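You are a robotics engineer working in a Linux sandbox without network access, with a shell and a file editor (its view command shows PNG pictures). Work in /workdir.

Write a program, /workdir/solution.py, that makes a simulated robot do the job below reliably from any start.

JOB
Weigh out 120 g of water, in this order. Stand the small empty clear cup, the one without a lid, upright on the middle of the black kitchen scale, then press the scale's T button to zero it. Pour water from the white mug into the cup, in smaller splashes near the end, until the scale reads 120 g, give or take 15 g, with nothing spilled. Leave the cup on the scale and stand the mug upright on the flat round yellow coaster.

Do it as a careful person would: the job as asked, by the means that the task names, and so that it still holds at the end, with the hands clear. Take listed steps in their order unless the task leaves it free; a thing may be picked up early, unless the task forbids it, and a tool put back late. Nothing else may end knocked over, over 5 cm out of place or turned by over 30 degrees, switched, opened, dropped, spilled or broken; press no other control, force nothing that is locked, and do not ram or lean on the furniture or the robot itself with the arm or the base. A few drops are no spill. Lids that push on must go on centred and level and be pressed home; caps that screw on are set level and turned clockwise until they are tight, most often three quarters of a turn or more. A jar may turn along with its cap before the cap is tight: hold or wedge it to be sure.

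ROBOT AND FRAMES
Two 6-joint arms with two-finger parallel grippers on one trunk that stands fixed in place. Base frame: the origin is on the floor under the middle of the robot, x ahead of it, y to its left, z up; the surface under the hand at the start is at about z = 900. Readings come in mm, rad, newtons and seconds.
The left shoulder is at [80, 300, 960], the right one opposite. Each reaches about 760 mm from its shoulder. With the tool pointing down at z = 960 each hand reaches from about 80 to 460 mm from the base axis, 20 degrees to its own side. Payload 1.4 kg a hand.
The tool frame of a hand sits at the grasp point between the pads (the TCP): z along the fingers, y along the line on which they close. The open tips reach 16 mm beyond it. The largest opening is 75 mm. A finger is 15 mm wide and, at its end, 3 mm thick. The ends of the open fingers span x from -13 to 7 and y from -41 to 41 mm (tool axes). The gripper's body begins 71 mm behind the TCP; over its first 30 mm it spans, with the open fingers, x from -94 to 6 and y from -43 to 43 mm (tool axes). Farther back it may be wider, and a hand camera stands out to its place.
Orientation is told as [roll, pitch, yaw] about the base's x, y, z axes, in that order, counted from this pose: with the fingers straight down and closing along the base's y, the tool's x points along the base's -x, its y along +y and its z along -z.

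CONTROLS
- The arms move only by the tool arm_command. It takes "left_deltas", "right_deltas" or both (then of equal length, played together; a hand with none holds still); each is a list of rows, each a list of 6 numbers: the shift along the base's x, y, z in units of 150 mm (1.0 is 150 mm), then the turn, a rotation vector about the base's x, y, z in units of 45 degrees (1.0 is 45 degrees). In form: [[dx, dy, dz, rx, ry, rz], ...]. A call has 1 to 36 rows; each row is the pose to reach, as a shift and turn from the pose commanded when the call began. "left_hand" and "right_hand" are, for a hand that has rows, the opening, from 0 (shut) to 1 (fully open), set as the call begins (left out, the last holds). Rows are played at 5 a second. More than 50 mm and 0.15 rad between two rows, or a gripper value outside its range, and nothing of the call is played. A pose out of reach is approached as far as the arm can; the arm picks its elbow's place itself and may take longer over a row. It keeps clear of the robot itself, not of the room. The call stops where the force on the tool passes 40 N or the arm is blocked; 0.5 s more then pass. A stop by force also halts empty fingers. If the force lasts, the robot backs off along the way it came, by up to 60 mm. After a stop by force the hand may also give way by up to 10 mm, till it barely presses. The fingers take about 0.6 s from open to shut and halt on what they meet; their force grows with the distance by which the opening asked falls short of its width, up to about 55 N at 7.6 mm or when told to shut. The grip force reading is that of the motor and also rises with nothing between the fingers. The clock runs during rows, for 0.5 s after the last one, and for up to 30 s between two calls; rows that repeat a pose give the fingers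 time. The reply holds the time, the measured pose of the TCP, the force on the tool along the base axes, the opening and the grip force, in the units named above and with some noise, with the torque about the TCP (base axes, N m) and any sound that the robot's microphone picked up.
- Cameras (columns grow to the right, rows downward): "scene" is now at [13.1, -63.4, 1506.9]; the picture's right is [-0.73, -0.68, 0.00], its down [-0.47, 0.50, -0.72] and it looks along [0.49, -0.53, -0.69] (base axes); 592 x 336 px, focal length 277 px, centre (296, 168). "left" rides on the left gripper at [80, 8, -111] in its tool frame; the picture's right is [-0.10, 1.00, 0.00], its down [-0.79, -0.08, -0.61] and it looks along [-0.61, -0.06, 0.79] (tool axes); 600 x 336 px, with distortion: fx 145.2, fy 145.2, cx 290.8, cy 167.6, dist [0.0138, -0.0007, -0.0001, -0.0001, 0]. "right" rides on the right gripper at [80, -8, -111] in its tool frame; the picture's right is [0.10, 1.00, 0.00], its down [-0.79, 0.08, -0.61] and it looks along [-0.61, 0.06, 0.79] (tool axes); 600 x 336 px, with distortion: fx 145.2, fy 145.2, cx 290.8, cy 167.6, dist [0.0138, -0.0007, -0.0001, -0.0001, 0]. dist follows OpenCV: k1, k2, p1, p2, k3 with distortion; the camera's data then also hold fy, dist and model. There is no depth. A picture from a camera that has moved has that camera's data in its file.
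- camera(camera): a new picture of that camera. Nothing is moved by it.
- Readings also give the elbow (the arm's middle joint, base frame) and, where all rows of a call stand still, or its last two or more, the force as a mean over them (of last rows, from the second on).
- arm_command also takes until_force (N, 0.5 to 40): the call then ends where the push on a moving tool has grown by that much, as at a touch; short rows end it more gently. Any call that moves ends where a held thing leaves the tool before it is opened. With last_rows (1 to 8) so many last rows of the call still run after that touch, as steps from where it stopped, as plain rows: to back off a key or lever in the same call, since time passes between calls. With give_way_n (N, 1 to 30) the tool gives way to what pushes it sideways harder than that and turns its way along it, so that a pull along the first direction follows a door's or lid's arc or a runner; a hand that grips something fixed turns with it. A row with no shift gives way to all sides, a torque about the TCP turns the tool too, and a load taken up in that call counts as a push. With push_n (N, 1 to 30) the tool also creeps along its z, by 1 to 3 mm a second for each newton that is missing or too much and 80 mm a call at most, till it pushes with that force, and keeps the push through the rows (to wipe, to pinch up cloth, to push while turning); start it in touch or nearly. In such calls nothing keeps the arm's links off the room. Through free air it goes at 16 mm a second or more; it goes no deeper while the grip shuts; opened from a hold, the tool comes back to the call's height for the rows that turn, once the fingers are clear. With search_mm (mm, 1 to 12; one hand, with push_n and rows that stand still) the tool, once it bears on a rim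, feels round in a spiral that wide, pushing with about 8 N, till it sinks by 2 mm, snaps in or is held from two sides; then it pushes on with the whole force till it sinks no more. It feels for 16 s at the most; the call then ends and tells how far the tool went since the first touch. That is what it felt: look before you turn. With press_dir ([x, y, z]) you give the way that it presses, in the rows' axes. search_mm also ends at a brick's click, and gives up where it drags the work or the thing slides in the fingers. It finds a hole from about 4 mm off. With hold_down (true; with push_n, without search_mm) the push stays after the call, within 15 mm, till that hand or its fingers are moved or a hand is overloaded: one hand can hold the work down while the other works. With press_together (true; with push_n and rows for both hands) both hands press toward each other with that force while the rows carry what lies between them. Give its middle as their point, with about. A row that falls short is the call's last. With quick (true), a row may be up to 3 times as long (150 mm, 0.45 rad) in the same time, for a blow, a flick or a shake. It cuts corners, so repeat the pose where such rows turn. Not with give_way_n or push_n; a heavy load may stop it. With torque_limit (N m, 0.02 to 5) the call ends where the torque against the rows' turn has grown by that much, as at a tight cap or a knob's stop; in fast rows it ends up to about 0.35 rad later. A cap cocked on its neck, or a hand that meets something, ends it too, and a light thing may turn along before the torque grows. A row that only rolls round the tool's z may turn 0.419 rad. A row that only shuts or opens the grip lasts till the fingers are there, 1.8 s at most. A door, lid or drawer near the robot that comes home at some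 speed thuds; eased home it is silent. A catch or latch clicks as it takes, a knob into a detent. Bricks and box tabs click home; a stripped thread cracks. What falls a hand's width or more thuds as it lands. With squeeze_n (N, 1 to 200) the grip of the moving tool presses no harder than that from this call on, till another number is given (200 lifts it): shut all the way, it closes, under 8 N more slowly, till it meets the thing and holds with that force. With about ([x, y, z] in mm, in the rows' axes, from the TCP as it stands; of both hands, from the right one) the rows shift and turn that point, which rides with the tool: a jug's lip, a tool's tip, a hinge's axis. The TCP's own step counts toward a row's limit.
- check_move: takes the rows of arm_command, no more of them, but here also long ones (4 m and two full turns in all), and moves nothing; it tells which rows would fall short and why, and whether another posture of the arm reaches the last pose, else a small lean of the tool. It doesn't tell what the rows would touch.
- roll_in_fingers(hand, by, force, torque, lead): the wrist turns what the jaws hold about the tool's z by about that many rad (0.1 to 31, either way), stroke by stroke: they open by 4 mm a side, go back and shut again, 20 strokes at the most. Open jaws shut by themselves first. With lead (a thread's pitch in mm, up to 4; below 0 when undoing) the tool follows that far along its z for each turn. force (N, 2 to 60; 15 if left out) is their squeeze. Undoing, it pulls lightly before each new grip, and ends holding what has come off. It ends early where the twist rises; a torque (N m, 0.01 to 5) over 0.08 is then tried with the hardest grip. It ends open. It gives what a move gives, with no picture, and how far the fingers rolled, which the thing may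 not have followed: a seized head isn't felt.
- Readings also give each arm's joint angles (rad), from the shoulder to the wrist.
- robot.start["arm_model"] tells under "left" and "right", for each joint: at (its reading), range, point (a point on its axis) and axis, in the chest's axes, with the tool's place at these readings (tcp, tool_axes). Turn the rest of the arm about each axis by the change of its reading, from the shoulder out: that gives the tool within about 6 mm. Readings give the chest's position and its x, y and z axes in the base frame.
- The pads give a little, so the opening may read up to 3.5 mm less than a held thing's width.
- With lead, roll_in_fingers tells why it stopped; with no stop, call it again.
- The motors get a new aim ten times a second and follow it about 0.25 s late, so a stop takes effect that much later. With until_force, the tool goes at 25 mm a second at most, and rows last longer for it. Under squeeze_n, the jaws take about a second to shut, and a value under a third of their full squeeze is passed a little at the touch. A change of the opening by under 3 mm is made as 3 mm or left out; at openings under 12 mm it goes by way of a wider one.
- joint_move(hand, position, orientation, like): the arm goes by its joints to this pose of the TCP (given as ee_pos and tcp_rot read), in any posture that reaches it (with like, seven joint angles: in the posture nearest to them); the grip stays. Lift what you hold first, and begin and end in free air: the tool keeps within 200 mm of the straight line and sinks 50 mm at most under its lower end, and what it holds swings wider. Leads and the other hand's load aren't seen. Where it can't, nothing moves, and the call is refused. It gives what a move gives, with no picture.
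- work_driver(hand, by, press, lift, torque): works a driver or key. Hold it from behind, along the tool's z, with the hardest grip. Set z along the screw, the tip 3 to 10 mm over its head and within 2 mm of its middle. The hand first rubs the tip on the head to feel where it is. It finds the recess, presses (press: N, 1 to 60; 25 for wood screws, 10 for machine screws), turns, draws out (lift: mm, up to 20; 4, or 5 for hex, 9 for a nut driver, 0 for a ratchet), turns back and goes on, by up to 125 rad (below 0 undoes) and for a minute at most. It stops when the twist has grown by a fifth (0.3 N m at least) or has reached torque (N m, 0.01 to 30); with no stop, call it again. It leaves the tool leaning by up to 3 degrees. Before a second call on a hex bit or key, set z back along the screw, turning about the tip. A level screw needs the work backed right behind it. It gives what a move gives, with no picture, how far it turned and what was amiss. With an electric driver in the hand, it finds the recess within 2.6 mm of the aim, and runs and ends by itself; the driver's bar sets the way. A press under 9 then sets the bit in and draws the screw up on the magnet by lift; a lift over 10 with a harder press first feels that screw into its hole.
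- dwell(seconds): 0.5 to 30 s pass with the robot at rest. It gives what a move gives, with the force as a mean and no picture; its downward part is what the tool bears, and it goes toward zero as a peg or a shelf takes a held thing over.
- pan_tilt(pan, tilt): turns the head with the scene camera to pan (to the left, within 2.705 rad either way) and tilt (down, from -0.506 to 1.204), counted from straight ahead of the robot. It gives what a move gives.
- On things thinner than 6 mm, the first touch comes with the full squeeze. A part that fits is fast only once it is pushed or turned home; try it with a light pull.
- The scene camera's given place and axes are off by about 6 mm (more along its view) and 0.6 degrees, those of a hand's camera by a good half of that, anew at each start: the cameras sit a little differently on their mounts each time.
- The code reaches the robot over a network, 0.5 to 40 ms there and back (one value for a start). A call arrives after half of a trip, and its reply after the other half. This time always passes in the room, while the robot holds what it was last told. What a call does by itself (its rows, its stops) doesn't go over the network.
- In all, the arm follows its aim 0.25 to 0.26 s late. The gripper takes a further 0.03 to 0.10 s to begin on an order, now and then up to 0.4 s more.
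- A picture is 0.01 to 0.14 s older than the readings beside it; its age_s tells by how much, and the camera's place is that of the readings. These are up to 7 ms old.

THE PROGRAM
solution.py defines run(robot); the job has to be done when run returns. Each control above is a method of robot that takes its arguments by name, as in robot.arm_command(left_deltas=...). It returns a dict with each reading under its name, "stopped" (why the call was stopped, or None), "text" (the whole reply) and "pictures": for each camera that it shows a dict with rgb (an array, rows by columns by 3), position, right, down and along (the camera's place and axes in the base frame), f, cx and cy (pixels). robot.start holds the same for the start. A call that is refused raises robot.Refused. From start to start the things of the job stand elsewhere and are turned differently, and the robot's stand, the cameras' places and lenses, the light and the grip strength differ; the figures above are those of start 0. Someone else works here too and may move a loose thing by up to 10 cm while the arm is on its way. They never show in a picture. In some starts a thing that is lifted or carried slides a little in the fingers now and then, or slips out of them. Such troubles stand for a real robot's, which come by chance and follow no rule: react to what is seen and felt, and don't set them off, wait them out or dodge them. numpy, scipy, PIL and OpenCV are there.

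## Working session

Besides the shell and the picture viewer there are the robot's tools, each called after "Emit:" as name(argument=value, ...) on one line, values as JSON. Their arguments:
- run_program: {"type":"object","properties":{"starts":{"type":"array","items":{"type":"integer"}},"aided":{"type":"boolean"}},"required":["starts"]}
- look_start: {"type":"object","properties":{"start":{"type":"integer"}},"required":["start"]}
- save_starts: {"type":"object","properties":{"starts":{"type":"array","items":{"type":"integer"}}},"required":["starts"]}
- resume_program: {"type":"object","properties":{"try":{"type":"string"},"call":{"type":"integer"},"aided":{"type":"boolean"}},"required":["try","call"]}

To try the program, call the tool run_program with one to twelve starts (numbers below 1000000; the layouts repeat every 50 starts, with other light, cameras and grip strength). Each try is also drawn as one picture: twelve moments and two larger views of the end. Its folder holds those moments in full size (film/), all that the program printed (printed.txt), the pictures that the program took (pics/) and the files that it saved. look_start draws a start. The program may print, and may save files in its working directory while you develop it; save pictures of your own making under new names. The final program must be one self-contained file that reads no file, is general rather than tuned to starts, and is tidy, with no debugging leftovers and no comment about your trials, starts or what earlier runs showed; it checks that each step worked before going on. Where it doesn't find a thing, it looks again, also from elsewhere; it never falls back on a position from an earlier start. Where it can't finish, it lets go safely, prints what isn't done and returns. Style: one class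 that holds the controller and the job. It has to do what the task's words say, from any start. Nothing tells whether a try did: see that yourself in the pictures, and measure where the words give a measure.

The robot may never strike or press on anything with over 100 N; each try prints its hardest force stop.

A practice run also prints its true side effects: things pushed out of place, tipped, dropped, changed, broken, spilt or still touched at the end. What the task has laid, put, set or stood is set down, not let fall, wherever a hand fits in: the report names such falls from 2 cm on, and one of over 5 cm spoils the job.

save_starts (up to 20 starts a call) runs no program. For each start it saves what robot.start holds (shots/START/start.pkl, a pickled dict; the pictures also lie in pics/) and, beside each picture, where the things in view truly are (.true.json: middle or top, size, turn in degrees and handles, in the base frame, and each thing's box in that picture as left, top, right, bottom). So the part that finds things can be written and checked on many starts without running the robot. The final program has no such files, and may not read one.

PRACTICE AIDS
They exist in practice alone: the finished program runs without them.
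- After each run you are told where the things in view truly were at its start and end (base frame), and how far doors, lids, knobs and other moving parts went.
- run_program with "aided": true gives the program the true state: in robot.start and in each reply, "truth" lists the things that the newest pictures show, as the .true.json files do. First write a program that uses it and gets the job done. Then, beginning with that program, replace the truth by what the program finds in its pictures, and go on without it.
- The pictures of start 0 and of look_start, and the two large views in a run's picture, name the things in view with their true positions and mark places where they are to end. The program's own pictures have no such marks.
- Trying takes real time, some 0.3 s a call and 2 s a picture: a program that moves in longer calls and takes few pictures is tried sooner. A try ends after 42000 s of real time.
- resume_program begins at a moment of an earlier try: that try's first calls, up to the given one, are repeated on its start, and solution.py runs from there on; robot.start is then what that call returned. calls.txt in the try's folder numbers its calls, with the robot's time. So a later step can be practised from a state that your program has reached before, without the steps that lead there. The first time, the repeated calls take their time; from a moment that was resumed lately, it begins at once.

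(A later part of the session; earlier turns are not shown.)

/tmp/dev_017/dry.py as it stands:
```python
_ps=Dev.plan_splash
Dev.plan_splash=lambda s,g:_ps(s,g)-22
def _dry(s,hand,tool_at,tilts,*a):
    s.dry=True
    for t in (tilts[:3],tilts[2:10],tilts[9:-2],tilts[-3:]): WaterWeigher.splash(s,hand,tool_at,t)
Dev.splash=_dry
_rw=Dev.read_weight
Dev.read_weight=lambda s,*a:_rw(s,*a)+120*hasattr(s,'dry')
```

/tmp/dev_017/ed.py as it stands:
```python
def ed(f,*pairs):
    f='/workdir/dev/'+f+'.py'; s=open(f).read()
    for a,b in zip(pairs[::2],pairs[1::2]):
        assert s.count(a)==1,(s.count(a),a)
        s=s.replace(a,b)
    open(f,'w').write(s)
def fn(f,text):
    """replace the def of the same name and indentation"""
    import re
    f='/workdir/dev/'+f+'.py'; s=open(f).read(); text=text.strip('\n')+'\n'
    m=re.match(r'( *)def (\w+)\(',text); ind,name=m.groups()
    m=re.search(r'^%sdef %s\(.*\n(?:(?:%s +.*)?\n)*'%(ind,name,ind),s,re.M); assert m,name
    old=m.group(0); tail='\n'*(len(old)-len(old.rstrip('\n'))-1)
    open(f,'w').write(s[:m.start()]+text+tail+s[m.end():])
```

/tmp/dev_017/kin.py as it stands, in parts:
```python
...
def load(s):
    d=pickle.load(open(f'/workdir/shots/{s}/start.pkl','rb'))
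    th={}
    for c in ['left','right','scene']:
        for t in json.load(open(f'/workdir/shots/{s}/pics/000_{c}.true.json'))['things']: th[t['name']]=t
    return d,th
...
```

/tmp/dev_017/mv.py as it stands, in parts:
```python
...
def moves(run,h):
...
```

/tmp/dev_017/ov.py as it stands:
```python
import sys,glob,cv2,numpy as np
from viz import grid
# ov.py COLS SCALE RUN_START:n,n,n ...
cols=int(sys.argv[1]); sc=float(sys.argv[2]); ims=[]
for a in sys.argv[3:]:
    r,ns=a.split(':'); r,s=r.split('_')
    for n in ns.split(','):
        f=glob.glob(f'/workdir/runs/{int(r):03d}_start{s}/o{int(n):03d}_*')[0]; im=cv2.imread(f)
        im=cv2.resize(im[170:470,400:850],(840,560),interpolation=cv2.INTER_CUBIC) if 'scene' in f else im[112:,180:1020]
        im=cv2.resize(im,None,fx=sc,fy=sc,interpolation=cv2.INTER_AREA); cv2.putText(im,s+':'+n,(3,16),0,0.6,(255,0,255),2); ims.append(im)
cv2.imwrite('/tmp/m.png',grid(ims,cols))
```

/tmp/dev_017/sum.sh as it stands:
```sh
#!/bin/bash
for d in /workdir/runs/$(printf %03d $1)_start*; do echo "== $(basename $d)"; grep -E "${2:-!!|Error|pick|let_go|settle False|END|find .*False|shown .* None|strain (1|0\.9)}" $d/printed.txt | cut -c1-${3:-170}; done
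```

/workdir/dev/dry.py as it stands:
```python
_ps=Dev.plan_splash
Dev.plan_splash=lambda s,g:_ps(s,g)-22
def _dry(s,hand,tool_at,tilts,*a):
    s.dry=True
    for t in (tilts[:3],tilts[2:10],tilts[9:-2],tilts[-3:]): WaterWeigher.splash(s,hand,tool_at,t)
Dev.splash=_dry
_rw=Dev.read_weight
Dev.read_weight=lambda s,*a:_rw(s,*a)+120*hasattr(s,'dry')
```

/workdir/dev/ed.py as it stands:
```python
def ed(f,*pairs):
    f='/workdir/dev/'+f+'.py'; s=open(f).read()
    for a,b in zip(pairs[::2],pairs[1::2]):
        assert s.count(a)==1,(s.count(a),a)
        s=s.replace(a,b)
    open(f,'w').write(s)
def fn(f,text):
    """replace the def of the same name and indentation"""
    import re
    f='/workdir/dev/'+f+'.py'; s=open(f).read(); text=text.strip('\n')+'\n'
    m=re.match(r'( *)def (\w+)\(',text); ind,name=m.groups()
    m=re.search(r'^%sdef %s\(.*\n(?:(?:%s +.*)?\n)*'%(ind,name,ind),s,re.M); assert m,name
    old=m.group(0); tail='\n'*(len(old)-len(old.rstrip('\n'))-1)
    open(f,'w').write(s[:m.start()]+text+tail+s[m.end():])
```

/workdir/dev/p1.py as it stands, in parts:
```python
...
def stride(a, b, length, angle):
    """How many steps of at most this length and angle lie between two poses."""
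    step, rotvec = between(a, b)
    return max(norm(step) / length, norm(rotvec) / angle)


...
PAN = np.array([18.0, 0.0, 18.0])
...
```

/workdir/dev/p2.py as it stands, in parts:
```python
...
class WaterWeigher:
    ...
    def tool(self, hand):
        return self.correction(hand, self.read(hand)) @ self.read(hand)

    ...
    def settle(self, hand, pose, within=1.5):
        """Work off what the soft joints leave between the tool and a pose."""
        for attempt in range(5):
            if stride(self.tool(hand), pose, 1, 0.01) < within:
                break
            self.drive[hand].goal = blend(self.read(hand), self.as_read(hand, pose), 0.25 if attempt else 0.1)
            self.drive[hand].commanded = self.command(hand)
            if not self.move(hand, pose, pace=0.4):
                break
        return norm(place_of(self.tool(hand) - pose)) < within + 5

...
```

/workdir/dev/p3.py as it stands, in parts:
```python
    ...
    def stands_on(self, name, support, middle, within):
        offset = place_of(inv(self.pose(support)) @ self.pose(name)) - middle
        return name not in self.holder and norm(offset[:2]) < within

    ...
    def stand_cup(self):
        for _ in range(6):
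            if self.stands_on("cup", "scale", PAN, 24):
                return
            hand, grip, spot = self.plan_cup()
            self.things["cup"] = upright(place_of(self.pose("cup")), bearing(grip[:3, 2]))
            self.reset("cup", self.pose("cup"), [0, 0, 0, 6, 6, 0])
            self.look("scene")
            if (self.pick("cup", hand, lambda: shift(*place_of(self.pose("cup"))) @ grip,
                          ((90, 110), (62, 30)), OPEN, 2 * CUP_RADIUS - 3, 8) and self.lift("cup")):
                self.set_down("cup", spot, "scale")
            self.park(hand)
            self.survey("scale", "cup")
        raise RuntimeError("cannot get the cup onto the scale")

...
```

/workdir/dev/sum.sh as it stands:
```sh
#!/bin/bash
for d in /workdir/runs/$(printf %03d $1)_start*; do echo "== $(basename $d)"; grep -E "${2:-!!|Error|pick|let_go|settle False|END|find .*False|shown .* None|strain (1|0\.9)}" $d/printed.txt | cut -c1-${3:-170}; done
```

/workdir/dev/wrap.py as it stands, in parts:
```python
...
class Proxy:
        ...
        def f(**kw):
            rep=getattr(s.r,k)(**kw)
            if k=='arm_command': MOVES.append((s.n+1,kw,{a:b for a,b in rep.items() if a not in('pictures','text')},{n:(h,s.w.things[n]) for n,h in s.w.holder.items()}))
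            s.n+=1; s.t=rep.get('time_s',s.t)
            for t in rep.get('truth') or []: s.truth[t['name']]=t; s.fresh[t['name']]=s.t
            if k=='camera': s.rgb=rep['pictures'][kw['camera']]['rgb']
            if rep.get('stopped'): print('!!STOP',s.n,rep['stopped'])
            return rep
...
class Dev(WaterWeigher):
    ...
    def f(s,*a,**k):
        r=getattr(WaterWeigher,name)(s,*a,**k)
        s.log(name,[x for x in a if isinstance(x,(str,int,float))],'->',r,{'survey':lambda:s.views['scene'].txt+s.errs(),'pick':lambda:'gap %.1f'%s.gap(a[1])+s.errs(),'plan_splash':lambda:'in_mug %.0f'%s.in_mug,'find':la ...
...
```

```bash
cd /workdir; grep -v '^$' runs/019_start42/printed.txt | grep -v -E 'shown|trail' | cut -c1-190 | head -90
```

```text
  5 157.9 find ['scale'] -> True [717.1  -7.4 900. ]
  5 157.9 find ['coaster'] -> True [ 811.4 -255.6  900. ]
  5 157.9 find ['mug'] -> True [ 703.2 -147.3  900. ]
  5 157.9 find ['cup'] -> True [717.8  -8.  918. ]
  5 157.9 survey ['scale'] -> None  sc+88/2 co+73/1 mu+98/0 cu+83/1
  6 157.9 survey ['scale', 'coaster', 'mug', 'cup'] -> None  sc+98/0 co+100/0 mu+98/0 cu+79/0
  6 157.9  travel right [603. -78. 985.] az 22 pitch 48 strain 0.13
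  9 169.4   look S sc+100/0 cu+78/0 |R sc+68/2 co+70/3 mu+72/1 cu?13/0   E  cup[-2  1  0] mug[ 4 -1  0] yaw+0
 14 175.9   settle True right 5 [ 2.  -0.2  1.3] [ 0.  -0.5 -0.3]
 16 175.9   look S sc+100/0 cu+74/0 |R sc+86/1 co-52/0 mu+76/0 cu?30/0   E  cup[-2  1  0] mug[2 0 0] yaw+0
 26 189.0  travel right [ 176. -505. 1070.] az -60 pitch 29 strain 0.00
 27 196.6 tare [] -> None 
 28 196.6 survey ['scale', 'coaster', 'mug', 'cup'] -> None  sc+100/0 co+100/0 mu+97/0 cu+77/0 cup[-1  1  0] mug[2 0 0] yaw+0
 30 196.6  travel right [ 636. -165. 1078.] az 49 pitch 65 strain 0.43
 33 202.7   look S sc+97/0 co+100/0 mu+92/0 cu+81/0 |R f61[1.4 3.9 0.3] sc+93/0 mu+73/0 cu+70/0   E  cup[0 1 0] mug[ 1 -1  0] yaw-2
 36 204.7   look S sc+100/0 mu+95/0 cu+83/0 |R f64[ 1.5  4.2 -0.2] sc+96/0 mu+63/0 cu+72/0   E  cup[0 0 0] mug[ 0 -1  0] yaw-2
 47 218.3   settle False right 5 [-0.1  0.2 -8.1] [-0.   0.6 -0.1]
 48 220.9 pick ['mug', 'right', 30, 5.2, 40] -> False gap 30.0 cup[0 0 0] mug[ 0 -1  0] yaw-2
 48 220.9 turn_mug ['right'] -> None 
 48 220.9  travel right [ 176. -505. 1070.] az -60 pitch 29 strain 0.00
 50 226.7 survey ['scale', 'coaster', 'mug', 'cup'] -> None  sc+100/0 co+100/0 mu+98/0 cu+83/0 cup[0 0 0] mug[ 0 -1  0] yaw-2
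 51 226.7  travel right [ 634. -160. 1078.] az 45 pitch 66 strain 0.25
 57 236.2   look S sc+100/0 co+100/0 mu+90/0 cu+79/0 |R f67[ 1.6  4.3 -0.2] sc+85/0 mu+77/0 cu+65/0   E  cup[0 0 0] mug[ 0 -1  0] yaw-2
 61 239.3   look S sc+100/0 mu+90/0 cu+84/0 |R f68[ 1.7  4.4 -0.4] sc+90/0 mu+62/0 cu+56/0   E  cup[ 0  0 -1] mug[ 0 -1  0] yaw-2
 68 250.0 pick ['mug', 'right', 30, 5.2, 40] -> True gap 6.3 cup[ 0  0 -1] mug[ 2 -1  0] tilt 0.0/0 yaw-1
 72 250.0   look R sc+81/0 co+59/0 mu+61/0 cu-33/0 |S sc+96/0 mu+97/0 cu+83/0 |L f53[ 1.6  0.4 -1.5]   E  cup[ 0  0 -1] mug[ 0 -1  1] tilt 1.1/0 yaw-1
 73 255.0 let_go mug ([694.0, -162.0, 955.0], 0, [900.0, 1010.0]) [-13.7, -4.7, -0.5]
 76 259.8 turn_mug ['right'] -> None 
 76 259.8  travel right [ 176. -505. 1070.] az -60 pitch 29 strain 0.00
 78 266.0 survey ['scale', 'coaster', 'mug', 'cup'] -> None  sc+92/0 co+88/0 mu+89/0 cu+79/0 cup[ 0  0 -1] mug[-1 -1  0] yaw-2
 79 266.0  travel right [ 613. -271. 1076.] az 57 pitch 70 strain 0.50
 86 276.6   look S sc+100/0 co+88/0 mu+91/0 cu+83/0 |R f55[ 1.7  4.4 -0.6] sc+100/0 co+100/0 mu+73/1 cu+55/0   E  cup[ 0  0 -1] mug[ 0 -1  0] yaw-1
 89 279.0   look S sc+100/0 co+77/0 mu+88/0 cu+86/0 |R f47[ 1.8  4.4 -0.5] sc+95/0 co+59/0 mu+72/0 cu+81/0   E  cup[ 1  0 -1] mug[ 0 -1  0] yaw+0
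 92 284.9 pick ['mug', 'right', 50, 10.5, 200] -> True gap 10.5 cup[ 1  0 -1] mug[ 0 -1  0] tilt 0.0/0 yaw+0
 93 284.9  travel left [ 612.   77. 1008.] az -7 pitch 47 strain 0.25
 95 291.2   look L sc+86/4 mu+57/0 cu+41/0   E  cup[ 0  0 -1] mug[-2 -2  1] tilt 0.7/0 yaw+0
 98 293.2 read_weight ['left'] -> 0 
104 297.1   look R sc+90/0 co+75/0 mu+63/0 |S sc+100/0 mu+92/0 cu+79/0 |L sc+97/0 mu+63/1 cu+56/0   E  cup[ 1  1 -1] mug[-3 -1  0] tilt 1.1/0 yaw+0
104 297.1  travel right [ 707. -139. 1011.] az 23 pitch 68 strain 0.20
109 302.1   look R sc+67/0 co+75/0 mu+97/0 cu-35/0 |S sc+100/0 mu+97/0 cu+86/0 |L sc+100/0 co-53/0 mu+60/0 cu-37/0   E  cup[ 1  1 -1] mug[-2 -1  1] tilt 1.6/1 yaw+0
115 308.1   look R sc+91/0 mu+70/0 cu+47/0 |S sc+100/0 mu+100/0 cu+81/0 |L sc+100/0 co+55/0 mu-38/1 cu+43/0   E  cup[ 0  1 -1] mug[-1 -2  2] tilt 40.2/40
117 310.9 plan_splash [72.0] -> [48.5 51.5 58.5 59.  59.5 60.1 60.6 61.1 61.6 62.1 62.7 63.2 63.7 64.2 64.7 65.3 65.8 58.8 55.6] in_mug 252
132 331.2 read_weight ['left'] -> 0 
136 331.2   look R sc+91/0 mu+76/0 cu-28/0 |S sc+100/0 mu+84/0 ~ cu+80/1 |L sc+98/0 co+55/0 mu-38/3 cu+50/0   E  cup[ 0  0 -1] mug[-2 -2  2] tilt 33.4/34
137 333.9 plan_splash [72.0] -> [62.2 65.2 72.2 72.8 73.5 74.2 74.8 75.5 76.2 76.8 77.5 78.2 78.8 79.5 80.2 80.8 81.5 74.5 71.1] in_mug 132
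152 353.1 read_weight ['left'] -> 54 
156 353.1   look R sc+77/0 mu+80/0 cu+44/0 |S co+100/0 mu+54/0 ~ cu+63/0 |L sc+98/0 co+55/0 mu-25/3 cu+50/0   E  cup[-6  2 -1] mug[-1 -2  2] tilt 49.3/50
160 360.9 read_weight ['left'] -> 54 
160 360.9  travel right [ 657. -208.  993.] az 57 pitch 67 strain 0.36
165 365.7   look R sc+85/0 co+70/0 mu+69/0 cu?16/0 |S sc+100/0 mu+85/0 cu+56/0 |L sc+87/0 mu+57/2 cu+43/0   E  cup[-5  2 -1] mug[-2 -2  1] tilt 4.1/6 yaw+0
170 372.8 let_go mug ([696.0, -160.0, 956.0], 1, [900.0, 1012.0]) [5.6, -1.0, 0.3]
173 378.0 set_down ['mug'] -> True 
173 378.0  travel left [ 179.  503. 1070.] az 59 pitch 29 strain 0.00
174 384.0  travel right [ 176. -505. 1070.] az -60 pitch 29 strain 0.00
176 389.8 survey ['scale', 'coaster', 'mug', 'cup'] -> None  sc+97/0 co+88/0 mu+91/0 cu+50/0 cup[-5  2 -1] mug[-1 -1  0] yaw-2
177 389.8   look S sc+97/0 co+88/0 mu+94/0 cu+49/0   E  cup[-6  3  0] mug[-1 -1  0] yaw-2
177 389.8  travel right [ 629.  -23. 1100.] az 21 pitch 74 strain 0.03
181 398.2   look S sc+100/0 cu+68/0 |R f53[1.7 4.1 0.5] sc+87/0 mu+95/0 cu-26/2   E  cup[-6  3  0] mug[-1 -1  0] yaw-2
184 400.6   look S sc+100/0 co+100/0 mu+92/0 cu+68/0 |R f53[1.7 4.2 0.4] sc+72/0 mu+51/1 cu+41/3   E  cup[-4  2  0] mug[-1 -1  0] yaw-3
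192 413.0 pick ['cup', 'right', 75.0, 67.0, 8] -> True gap 69.5 cup[-4  0 -1] tilt 0.0/0 mug[-1 -1  0] yaw-3
197 415.0   look R sc+68/5 mu+57/2 cu+43/0 |S sc+100/0 co+96/0 cu?0/0 |L   E  cup[ 6 -2  3] tilt 4.1/3 mug[0 0 0] yaw-3
197 415.0  travel right [ 725.  -18. 1015.] az 14 pitch 74 strain 0.92
206 421.9   look R sc+89/6 mu+68/2 cu+63/0 |S sc+100/0 co+100/0 |L   E  cup[ 0 -3  2] tilt 0.7/2 mug[-1 -1  0] yaw-2
212 429.7 let_go cup ([736.0, -13.0, 962.0], 2, [918.0, 1006.0]) [6.6, 3.2, 0.1]
215 435.0 set_down ['cup', 'scale'] -> True 
215 435.0  travel right [ 176. -505. 1070.] az -60 pitch 29 strain 0.00
217 441.6 survey ['scale', 'cup'] -> None  sc+98/0 co+85/0 mu+94/0 cu+52/0 cup[-6 -2  0] mug[-1 -1  0] yaw-2
218 441.6 survey ['scale', 'coaster', 'mug', 'cup'] -> None  sc+98/0 co+85/0 mu+89/0 cu+49/0 cup[-6 -2  0] mug[-1 -1  0] yaw-3
219 441.6  travel right [ 614. -270. 1076.] az 55 pitch 70 strain 0.43
223 449.0   look S sc+98/0 co+85/0 mu+91/0 cu+56/0 |R f55[ 1.8  4.2 -0.1] sc+91/0 co+100/0 mu+61/1 cu?28/0   E  cup[-7 -2  0] mug[-1 -1  0] yaw-1
227 452.5   look S sc+98/0 co+72/0 mu+89/0 cu+52/0 |R f51[ 1.8  4.2 -0.1] sc+95/0 co+57/0 mu+76/0 cu?15/0   E  cup[-7 -2  0] mug[ 0 -1  0] yaw-1
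232 458.5   settle True right 5 [-1.  -0.2 -1.2] [ 0.1  0.3 -0. ]
236 465.3 pick ['mug', 'right', 50, 10.5, 200] -> True gap 10.5 cup[-7 -2  0] mug[ 0 -1  0] tilt 0.0/0 yaw-1
237 465.3  travel left [ 616.   72. 1020.] az -17 pitch 55 strain 0.00
239 471.9   look L sc+82/0 mu+54/0 cu-32/0   E  cup[-7 -2  0] mug[-2 -1  1] tilt 0.5/0 yaw+0
242 473.8 read_weight ['left'] -> 54 
248 477.5   look R sc+95/0 co+59/0 mu+72/0 |S sc+100/0 mu+95/0 cu+54/0 |L sc+82/0 mu+57/0 cu-15/0   E  cup[-7 -2  0] mug[-2 -1  1] tilt 2.7/3 yaw+0
248 477.5  travel right [ 701. -147. 1013.] az 22 pitch 69 strain 0.08
257 487.4   look R sc-60/0 co+73/0 mu+87/0 cu+52/0 |S sc+97/0 mu+92/0 cu+49/0 |L sc+96/0 co-51/0 mu+60/0 cu-28/0   E  cup[-6 -3 -1] mug[-3  0  1] tilt 1.4/3 yaw+0
267 501.4   look R sc+71/1 mu+66/0 cu-39/0 |S sc+77/0 co+100/0 mu+73/0 ~ cu+56/0 |L sc+83/0 co-53/0 mu-35/1 cu-35/0   E  cup[-7  3 -1] mug[-3 -3  2] tilt 75.4/75
270 505.7 plan_splash [39.6] -> [84.  85.5 89.  89.  89.  89.  89.  89.  89.  89.  89.  82.  83. ] in_mug -42
285 524.7 read_weight ['left'] -> 182 
289 533.0 read_weight ['left'] -> 182 
289 533.0  travel right [ 743. -262. 1000.] az 4 pitch 69 strain 0.40
295 538.5   look R sc-37/1 co+64/0 mu+79/0 cu+41/3 |S sc+83/0 co+100/0 mu+80/0 ~ cu-33/0 |L sc+85/0 co-51/0 mu-46/2 cu-30/0   E  cup[-3  1 -1] mug[-6 -3 -2] tilt 1.1/4 yaw+0
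300 544.6   settle True right 5 [0.4 0.3 5.5] [-0.1 -0.4 -0.1]
302 547.5 let_go mug ([811.0, -257.0, 961.0], 3, [903.0, 1019.0]) [-6.1, -0.2, -2.8]
305 552.8 set_down ['mug', 'coaster', 50] -> True 
305 552.8  travel right [ 176. -505. 1070.] az -60 pitch 29 strain 0.00
306 558.2  travel left [ 179.  503. 1070.] az 59 pitch 29 strain 0.00
```

```bash
cd /workdir && rm dev/dry.py dev/wet.py; cat dev/mv.py | head -20; ./py - <<'E'
import pickle,numpy as np
np.set_printoptions(precision=2,suppress=True,linewidth=200)
M=pickle.load(open('runs/019_start42/moves.pkl','rb'))
for n,kw,r,h in M[1:]:
    if 34<=n<=48 or 62<=n<=68:
        d=np.array(kw['right_deltas'])
        print(n,len(d),(d[-1,:3]*150).round(1),r['right_ee_pos'],r['right_ft_force'],np.array(r['right_joint angles']))
E
./py dev/ov.py 2 0.7 19_42:36,61
```

```text
from dv import *
def rd(r,h): return frame(Rotation.from_euler("xyz", r[h+"_tcp_rot"]).as_matrix()@DOWN, r[h+"_ee_pos"])
def moves(run,h):
    M=pickle.load(open(glob.glob(f'/workdir/runs/{run}/moves.pkl')[0],'rb')); cmd=rd(M[0],h); prev=cmd; out=[]
    for n,kw,rep,held in M[1:]:
        if h+'_deltas' not in kw: continue
        rows=np.array(kw[h+'_deltas']); P=frame(turn(rows[:,3:]*np.pi/4)@cmd[:3,:3],cmd[:3,3]+rows[:,:3]*150)
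        P=np.concatenate([cmd[None],P]); cmd=P[-1]; r=rd(rep,h)
        out.append(SimpleNamespace(n=n,P=P,q=posture(h,P).angles,r=r,a=posture(h,r).angles,a0=posture(h,prev).angles,held={k:v[1] for k,v in held.items() if v[0]==h},rep=rep)); prev=r
        if rep['stopped']: cmd=r
    return out
34 6 [ 33.5  41.2 -35.4] [675.5, -126.3, 1059.8] [-8.5, -1.3, -3.1] [ 0.13  0.81  0.    0.8   0.42  0.89 -0.45]
37 3 [-2.6  1.4 -4.5] [674.7, -124.0, 1056.5] [1.7, 0.5, 0.9] [ 0.14  0.83  0.    0.78  0.45  0.88 -0.46]
38 3 [ 1.2 -3.6  0.6] [676.1, -125.7, 1049.3] [4.1, 0.2, 1.8] [ 0.13  0.83  0.    0.8   0.43  0.88 -0.45]
39 3 [-2.   0.2 15.2] [674.5, -125.3, 1059.7] [-1.8, 0.6, -1.6] [ 0.13  0.82  0.    0.77  0.45  0.87 -0.45]
40 3 [ 1.7 -0.2 -6. ] [675.4, -124.7, 1055.6] [-1.3, -0.7, -1.0] [ 0.13  0.83  0.    0.78  0.44  0.88 -0.46]
41 3 [-0.3 -1.6  3.2] [676.5, -125.6, 1056.3] [6.7, 0.4, 1.7] [ 0.13  0.83  0.    0.78  0.43  0.88 -0.45]
42 6 [  2.7   5.9 -35.1] [680.2, -122.5, 1019.7] [8.7, 0.6, 1.4] [ 0.14  0.83  0.    0.93  0.29  0.88 -0.45]
43 3 [-2.7  0.   7.2] [677.5, -122.2, 1021.4] [0.3, -1.2, -2.2] [ 0.14  0.82  0.    0.93  0.31  0.89 -0.45]
44 3 [ 1.8 -0.2  6.4] [678.7, -122.4, 1030.6] [-5.3, -0.3, -2.3] [ 0.14  0.81  0.    0.92  0.3   0.89 -0.45]
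45 3 [ -0.4   0.  -12.4] [677.9, -123.6, 1022.8] [-7.1, -0.9, -1.3] [ 0.14  0.81  0.    0.94  0.3   0.88 -0.45]
46 3 [0.6 2.3 0.3] [677.0, -121.2, 1023.8] [-2.6, -0.2, -1.2] [ 0.14  0.81  0.    0.94  0.3   0.88 -0.45]
47 3 [ 1.8 -3.   0.3] [678.3, -122.5, 1033.3] [-5.7, -0.6, -1.3] [ 0.14  0.81  0.    0.91  0.31  0.88 -0.45]
48 10 [-38.9 -45.1  81.5] [643.8, -165.2, 1102.6] [3.7, 0.5, 0.6] [ 0.06  0.66  0.    0.87  0.53  0.82 -0.49]
62 3 [ 1.7 -4.  -1.1] [677.6, -125.5, 1049.9] [5.8, 0.7, 2.6] [ 0.15  0.79  0.    0.88  0.36  0.96 -0.4 ]
63 3 [-2.6  1.4 13.2] [675.5, -125.7, 1062.0] [-8.8, -0.4, -3.6] [ 0.15  0.78  0.    0.84  0.39  0.95 -0.4 ]
64 3 [ 1.5  1.8 -8.6] [676.5, -124.5, 1056.8] [3.2, 1.5, 1.6] [ 0.15  0.79  0.    0.86  0.38  0.95 -0.4 ]
65 6 [  2.6   6.  -34.6] [681.3, -120.1, 1019.8] [5.2, 0.7, 1.7] [ 0.15  0.8   0.    0.99  0.23  0.95 -0.4 ]
66 3 [-2.2 -3.6 12.5] [680.2, -121.3, 1020.7] [-6.1, 0.0, -2.1] [ 0.15  0.79  0.    0.99  0.24  0.95 -0.4 ]
67 3 [ 0.3 -1.2  4.5] [678.9, -122.7, 1023.9] [-0.5, -0.2, -2.4] [ 0.15  0.79  0.    0.98  0.26  0.95 -0.4 ]
68 7 [0. 0. 0.] [679.2, -123.0, 1027.2] [4.8, 0.4, 0.3] [ 0.15  0.79  0.    0.97  0.26  0.96 -0.4 ]
```

View /tmp/m.png

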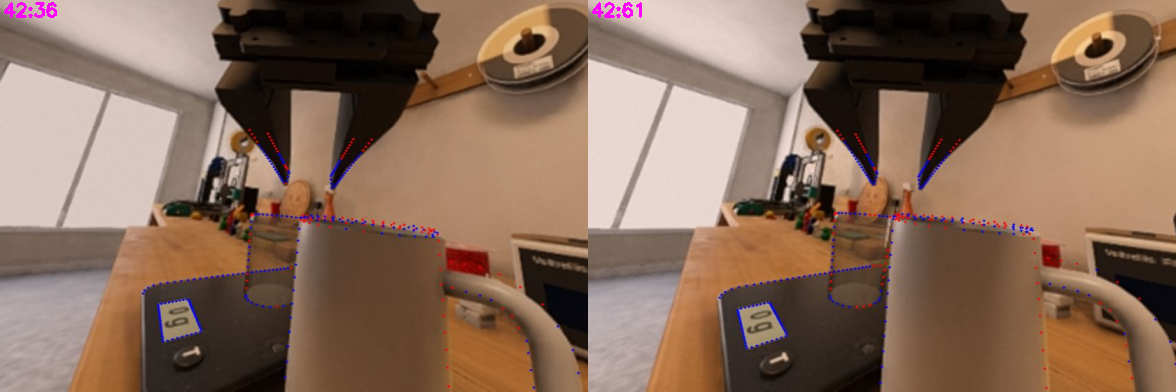

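```bash
cd /workdir && dev/sum.sh 18 'settle' 100 | grep -v '^1[0-9][0-9] [23].*False' | head -50; ./py - <<'E'
from mv import *
import glob
np.set_printoptions(precision=1,suppress=True,linewidth=200)
# per start: trail (command - actual) by direction of last motion, free hand only
for run in sorted(glob.glob('runs/01[789]_*')):
  for h in ('right',):
    ms=moves(run[5:],h); out=[]
    for j in range(6):
        up=[(m.q[-1,j]-m.a[j])*1e3 for m in ms if not m.held and m.q[-1,j]-m.q[max(0,len(m.q)-5),j]>0.004 and m.a[j]-m.a0[j]>0.003 and abs(m.q[-1,j]-m.a[j])<0.04]
        dn=[(m.q[-1,j]-m.a[j])*1e3 for m in ms if not m.held and m.q[-1,j]-m.q[max(0,len(m.q)-5),j]<-0.004 and m.a[j]-m.a0[j]<-0.003 and abs(m.q[-1,j]-m.a[j])<0.04]
        out.append('%5.1f/%5.1f(%.1f)'%(np.median(up),np.median(dn),np.std(np.r_[up-np.median(up),dn-np.median(dn)])) if up and dn else '     -     ')
    print(run[5:].ljust(12),*out)
E
```

```text
== 018_start0
== 018_start10
== 018_start2
== 018_start25
== 018_start29
== 018_start34
== 018_start37
== 018_start42
 34  53.4   settle True left 5 [-0.6  0.8  5.5] [-0.2 -0.5  0.1]
109 168.5   settle False right 5 [ 3.1  0.5 15.3] [ 0.4 -2.1 -0.1]
128 203.4   settle True right 5 [ 0.   1.  -7.4] [-0.3  1.8  0.1]
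== 018_start5
== 018_start7
118 156.5   settle True right 5 [0.3 0.7 2. ] [ 0.4 -0.2 -0.1]
017_start13    5.0/ -5.6(0.8)  -6.1/ 18.9(9.7)      -           -        5.3/-10.8(2.1)   1.5/-10.7(0.1)
017_start16    3.3/ -5.3(1.7)  19.4/ 10.4(16.6)      -           -        3.2/-10.3(0.7)   4.8/ -6.6(6.2)
017_start22    5.9/ -3.9(3.8)  16.9/ 13.4(12.4)      -           -           -        6.9/ -6.6(1.8)
017_start32    8.0/ -1.3(1.3)   1.0/-22.9(18.6)      -           -        6.0/ -3.8(0.0)      -     
017_start4     0.4/ -2.5(2.7)  -7.0/  4.5(16.2)      -           -        0.7/ -3.7(2.5)   3.2/ -0.4(2.5)
017_start6     0.9/ -6.3(1.5)   1.2/ 22.1(12.6)      -           -        2.4/  0.7(2.3)   0.5/ -8.3(1.8)
018_start0     0.7/ -7.4(1.9)  12.7/  1.5(14.0)      -           -       -1.8/-13.1(3.7)   3.3/ -7.2(2.5)
018_start10    3.5/ -2.8(2.1)  15.6/ 20.4(19.7)      -           -        6.2/ -5.1(3.5)   1.4/ -6.9(3.5)
018_start2     9.9/  2.0(5.7) -27.1/ 14.9(19.8)      -           -       16.1/  3.4(8.3)   8.9/  1.2(3.6)
018_start25    2.1/ -2.7(2.6)   8.5/  0.6(14.8)      -           -        5.8/-11.6(4.2)   5.4/ -7.0(4.9)
018_start29    3.2/ -2.4(1.4) -23.1/ -2.9(20.4)      -           -        7.9/ -2.7(2.9)   1.8/ -4.3(1.6)
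018_start34   10.3/  2.2(7.7)  33.1/ 12.8(25.4)      -           -       13.5/  5.0(11.0)  14.2/  0.4(9.6)
018_start37    4.0/ -3.6(1.8) -11.3/  5.9(20.1)      -           -        8.8/ -7.3(4.0)   3.1/ -6.1(0.2)
018_start42    2.6/ -2.1(12.2)  16.6/-10.5(24.3)      -       16.6/-24.7(11.5)  28.0/ -0.4(16.8)  27.0/ -5.6(14.1)
018_start5     3.6/ -3.1(2.6)   7.8/ -8.8(17.2)   8.6/ -5.1(2.8)   5.7/ -8.3(3.8)   8.8/ -3.0(3.2)   6.6/ -2.6(3.8)
018_start7     4.1/ -3.4(2.6)  -5.3/ 14.6(23.8)      -           -        7.2/ -4.3(2.7)   3.7/ -5.6(2.1)
019_start42   -3.1/ -7.4(4.3)  17.0/ -8.1(8.7)   1.7/ -8.8(14.2)  -5.5/-13.8(10.2)  -9.0/-20.5(5.4)  -3.9/-12.0(4.2)
```

```bash
cd /workdir && ./py - <<'E'
from ed import *
ed('p2','''        for attempt in range(5):
            if stride(self.tool(hand), pose, 1, 0.01) < within:''','''        for attempt in range(8):
            if stride(self.tool(hand), pose, 1, 0.01) < within + 0.75 * max(attempt - 2, 0):''')
ed('p3','''self.stands_on("cup", "scale", PAN, 24)''','''self.stands_on("cup", "scale", PAN, 28 if self.in_cup else 23)''')
E
./build dev
```

```text
1461 solution.py
```

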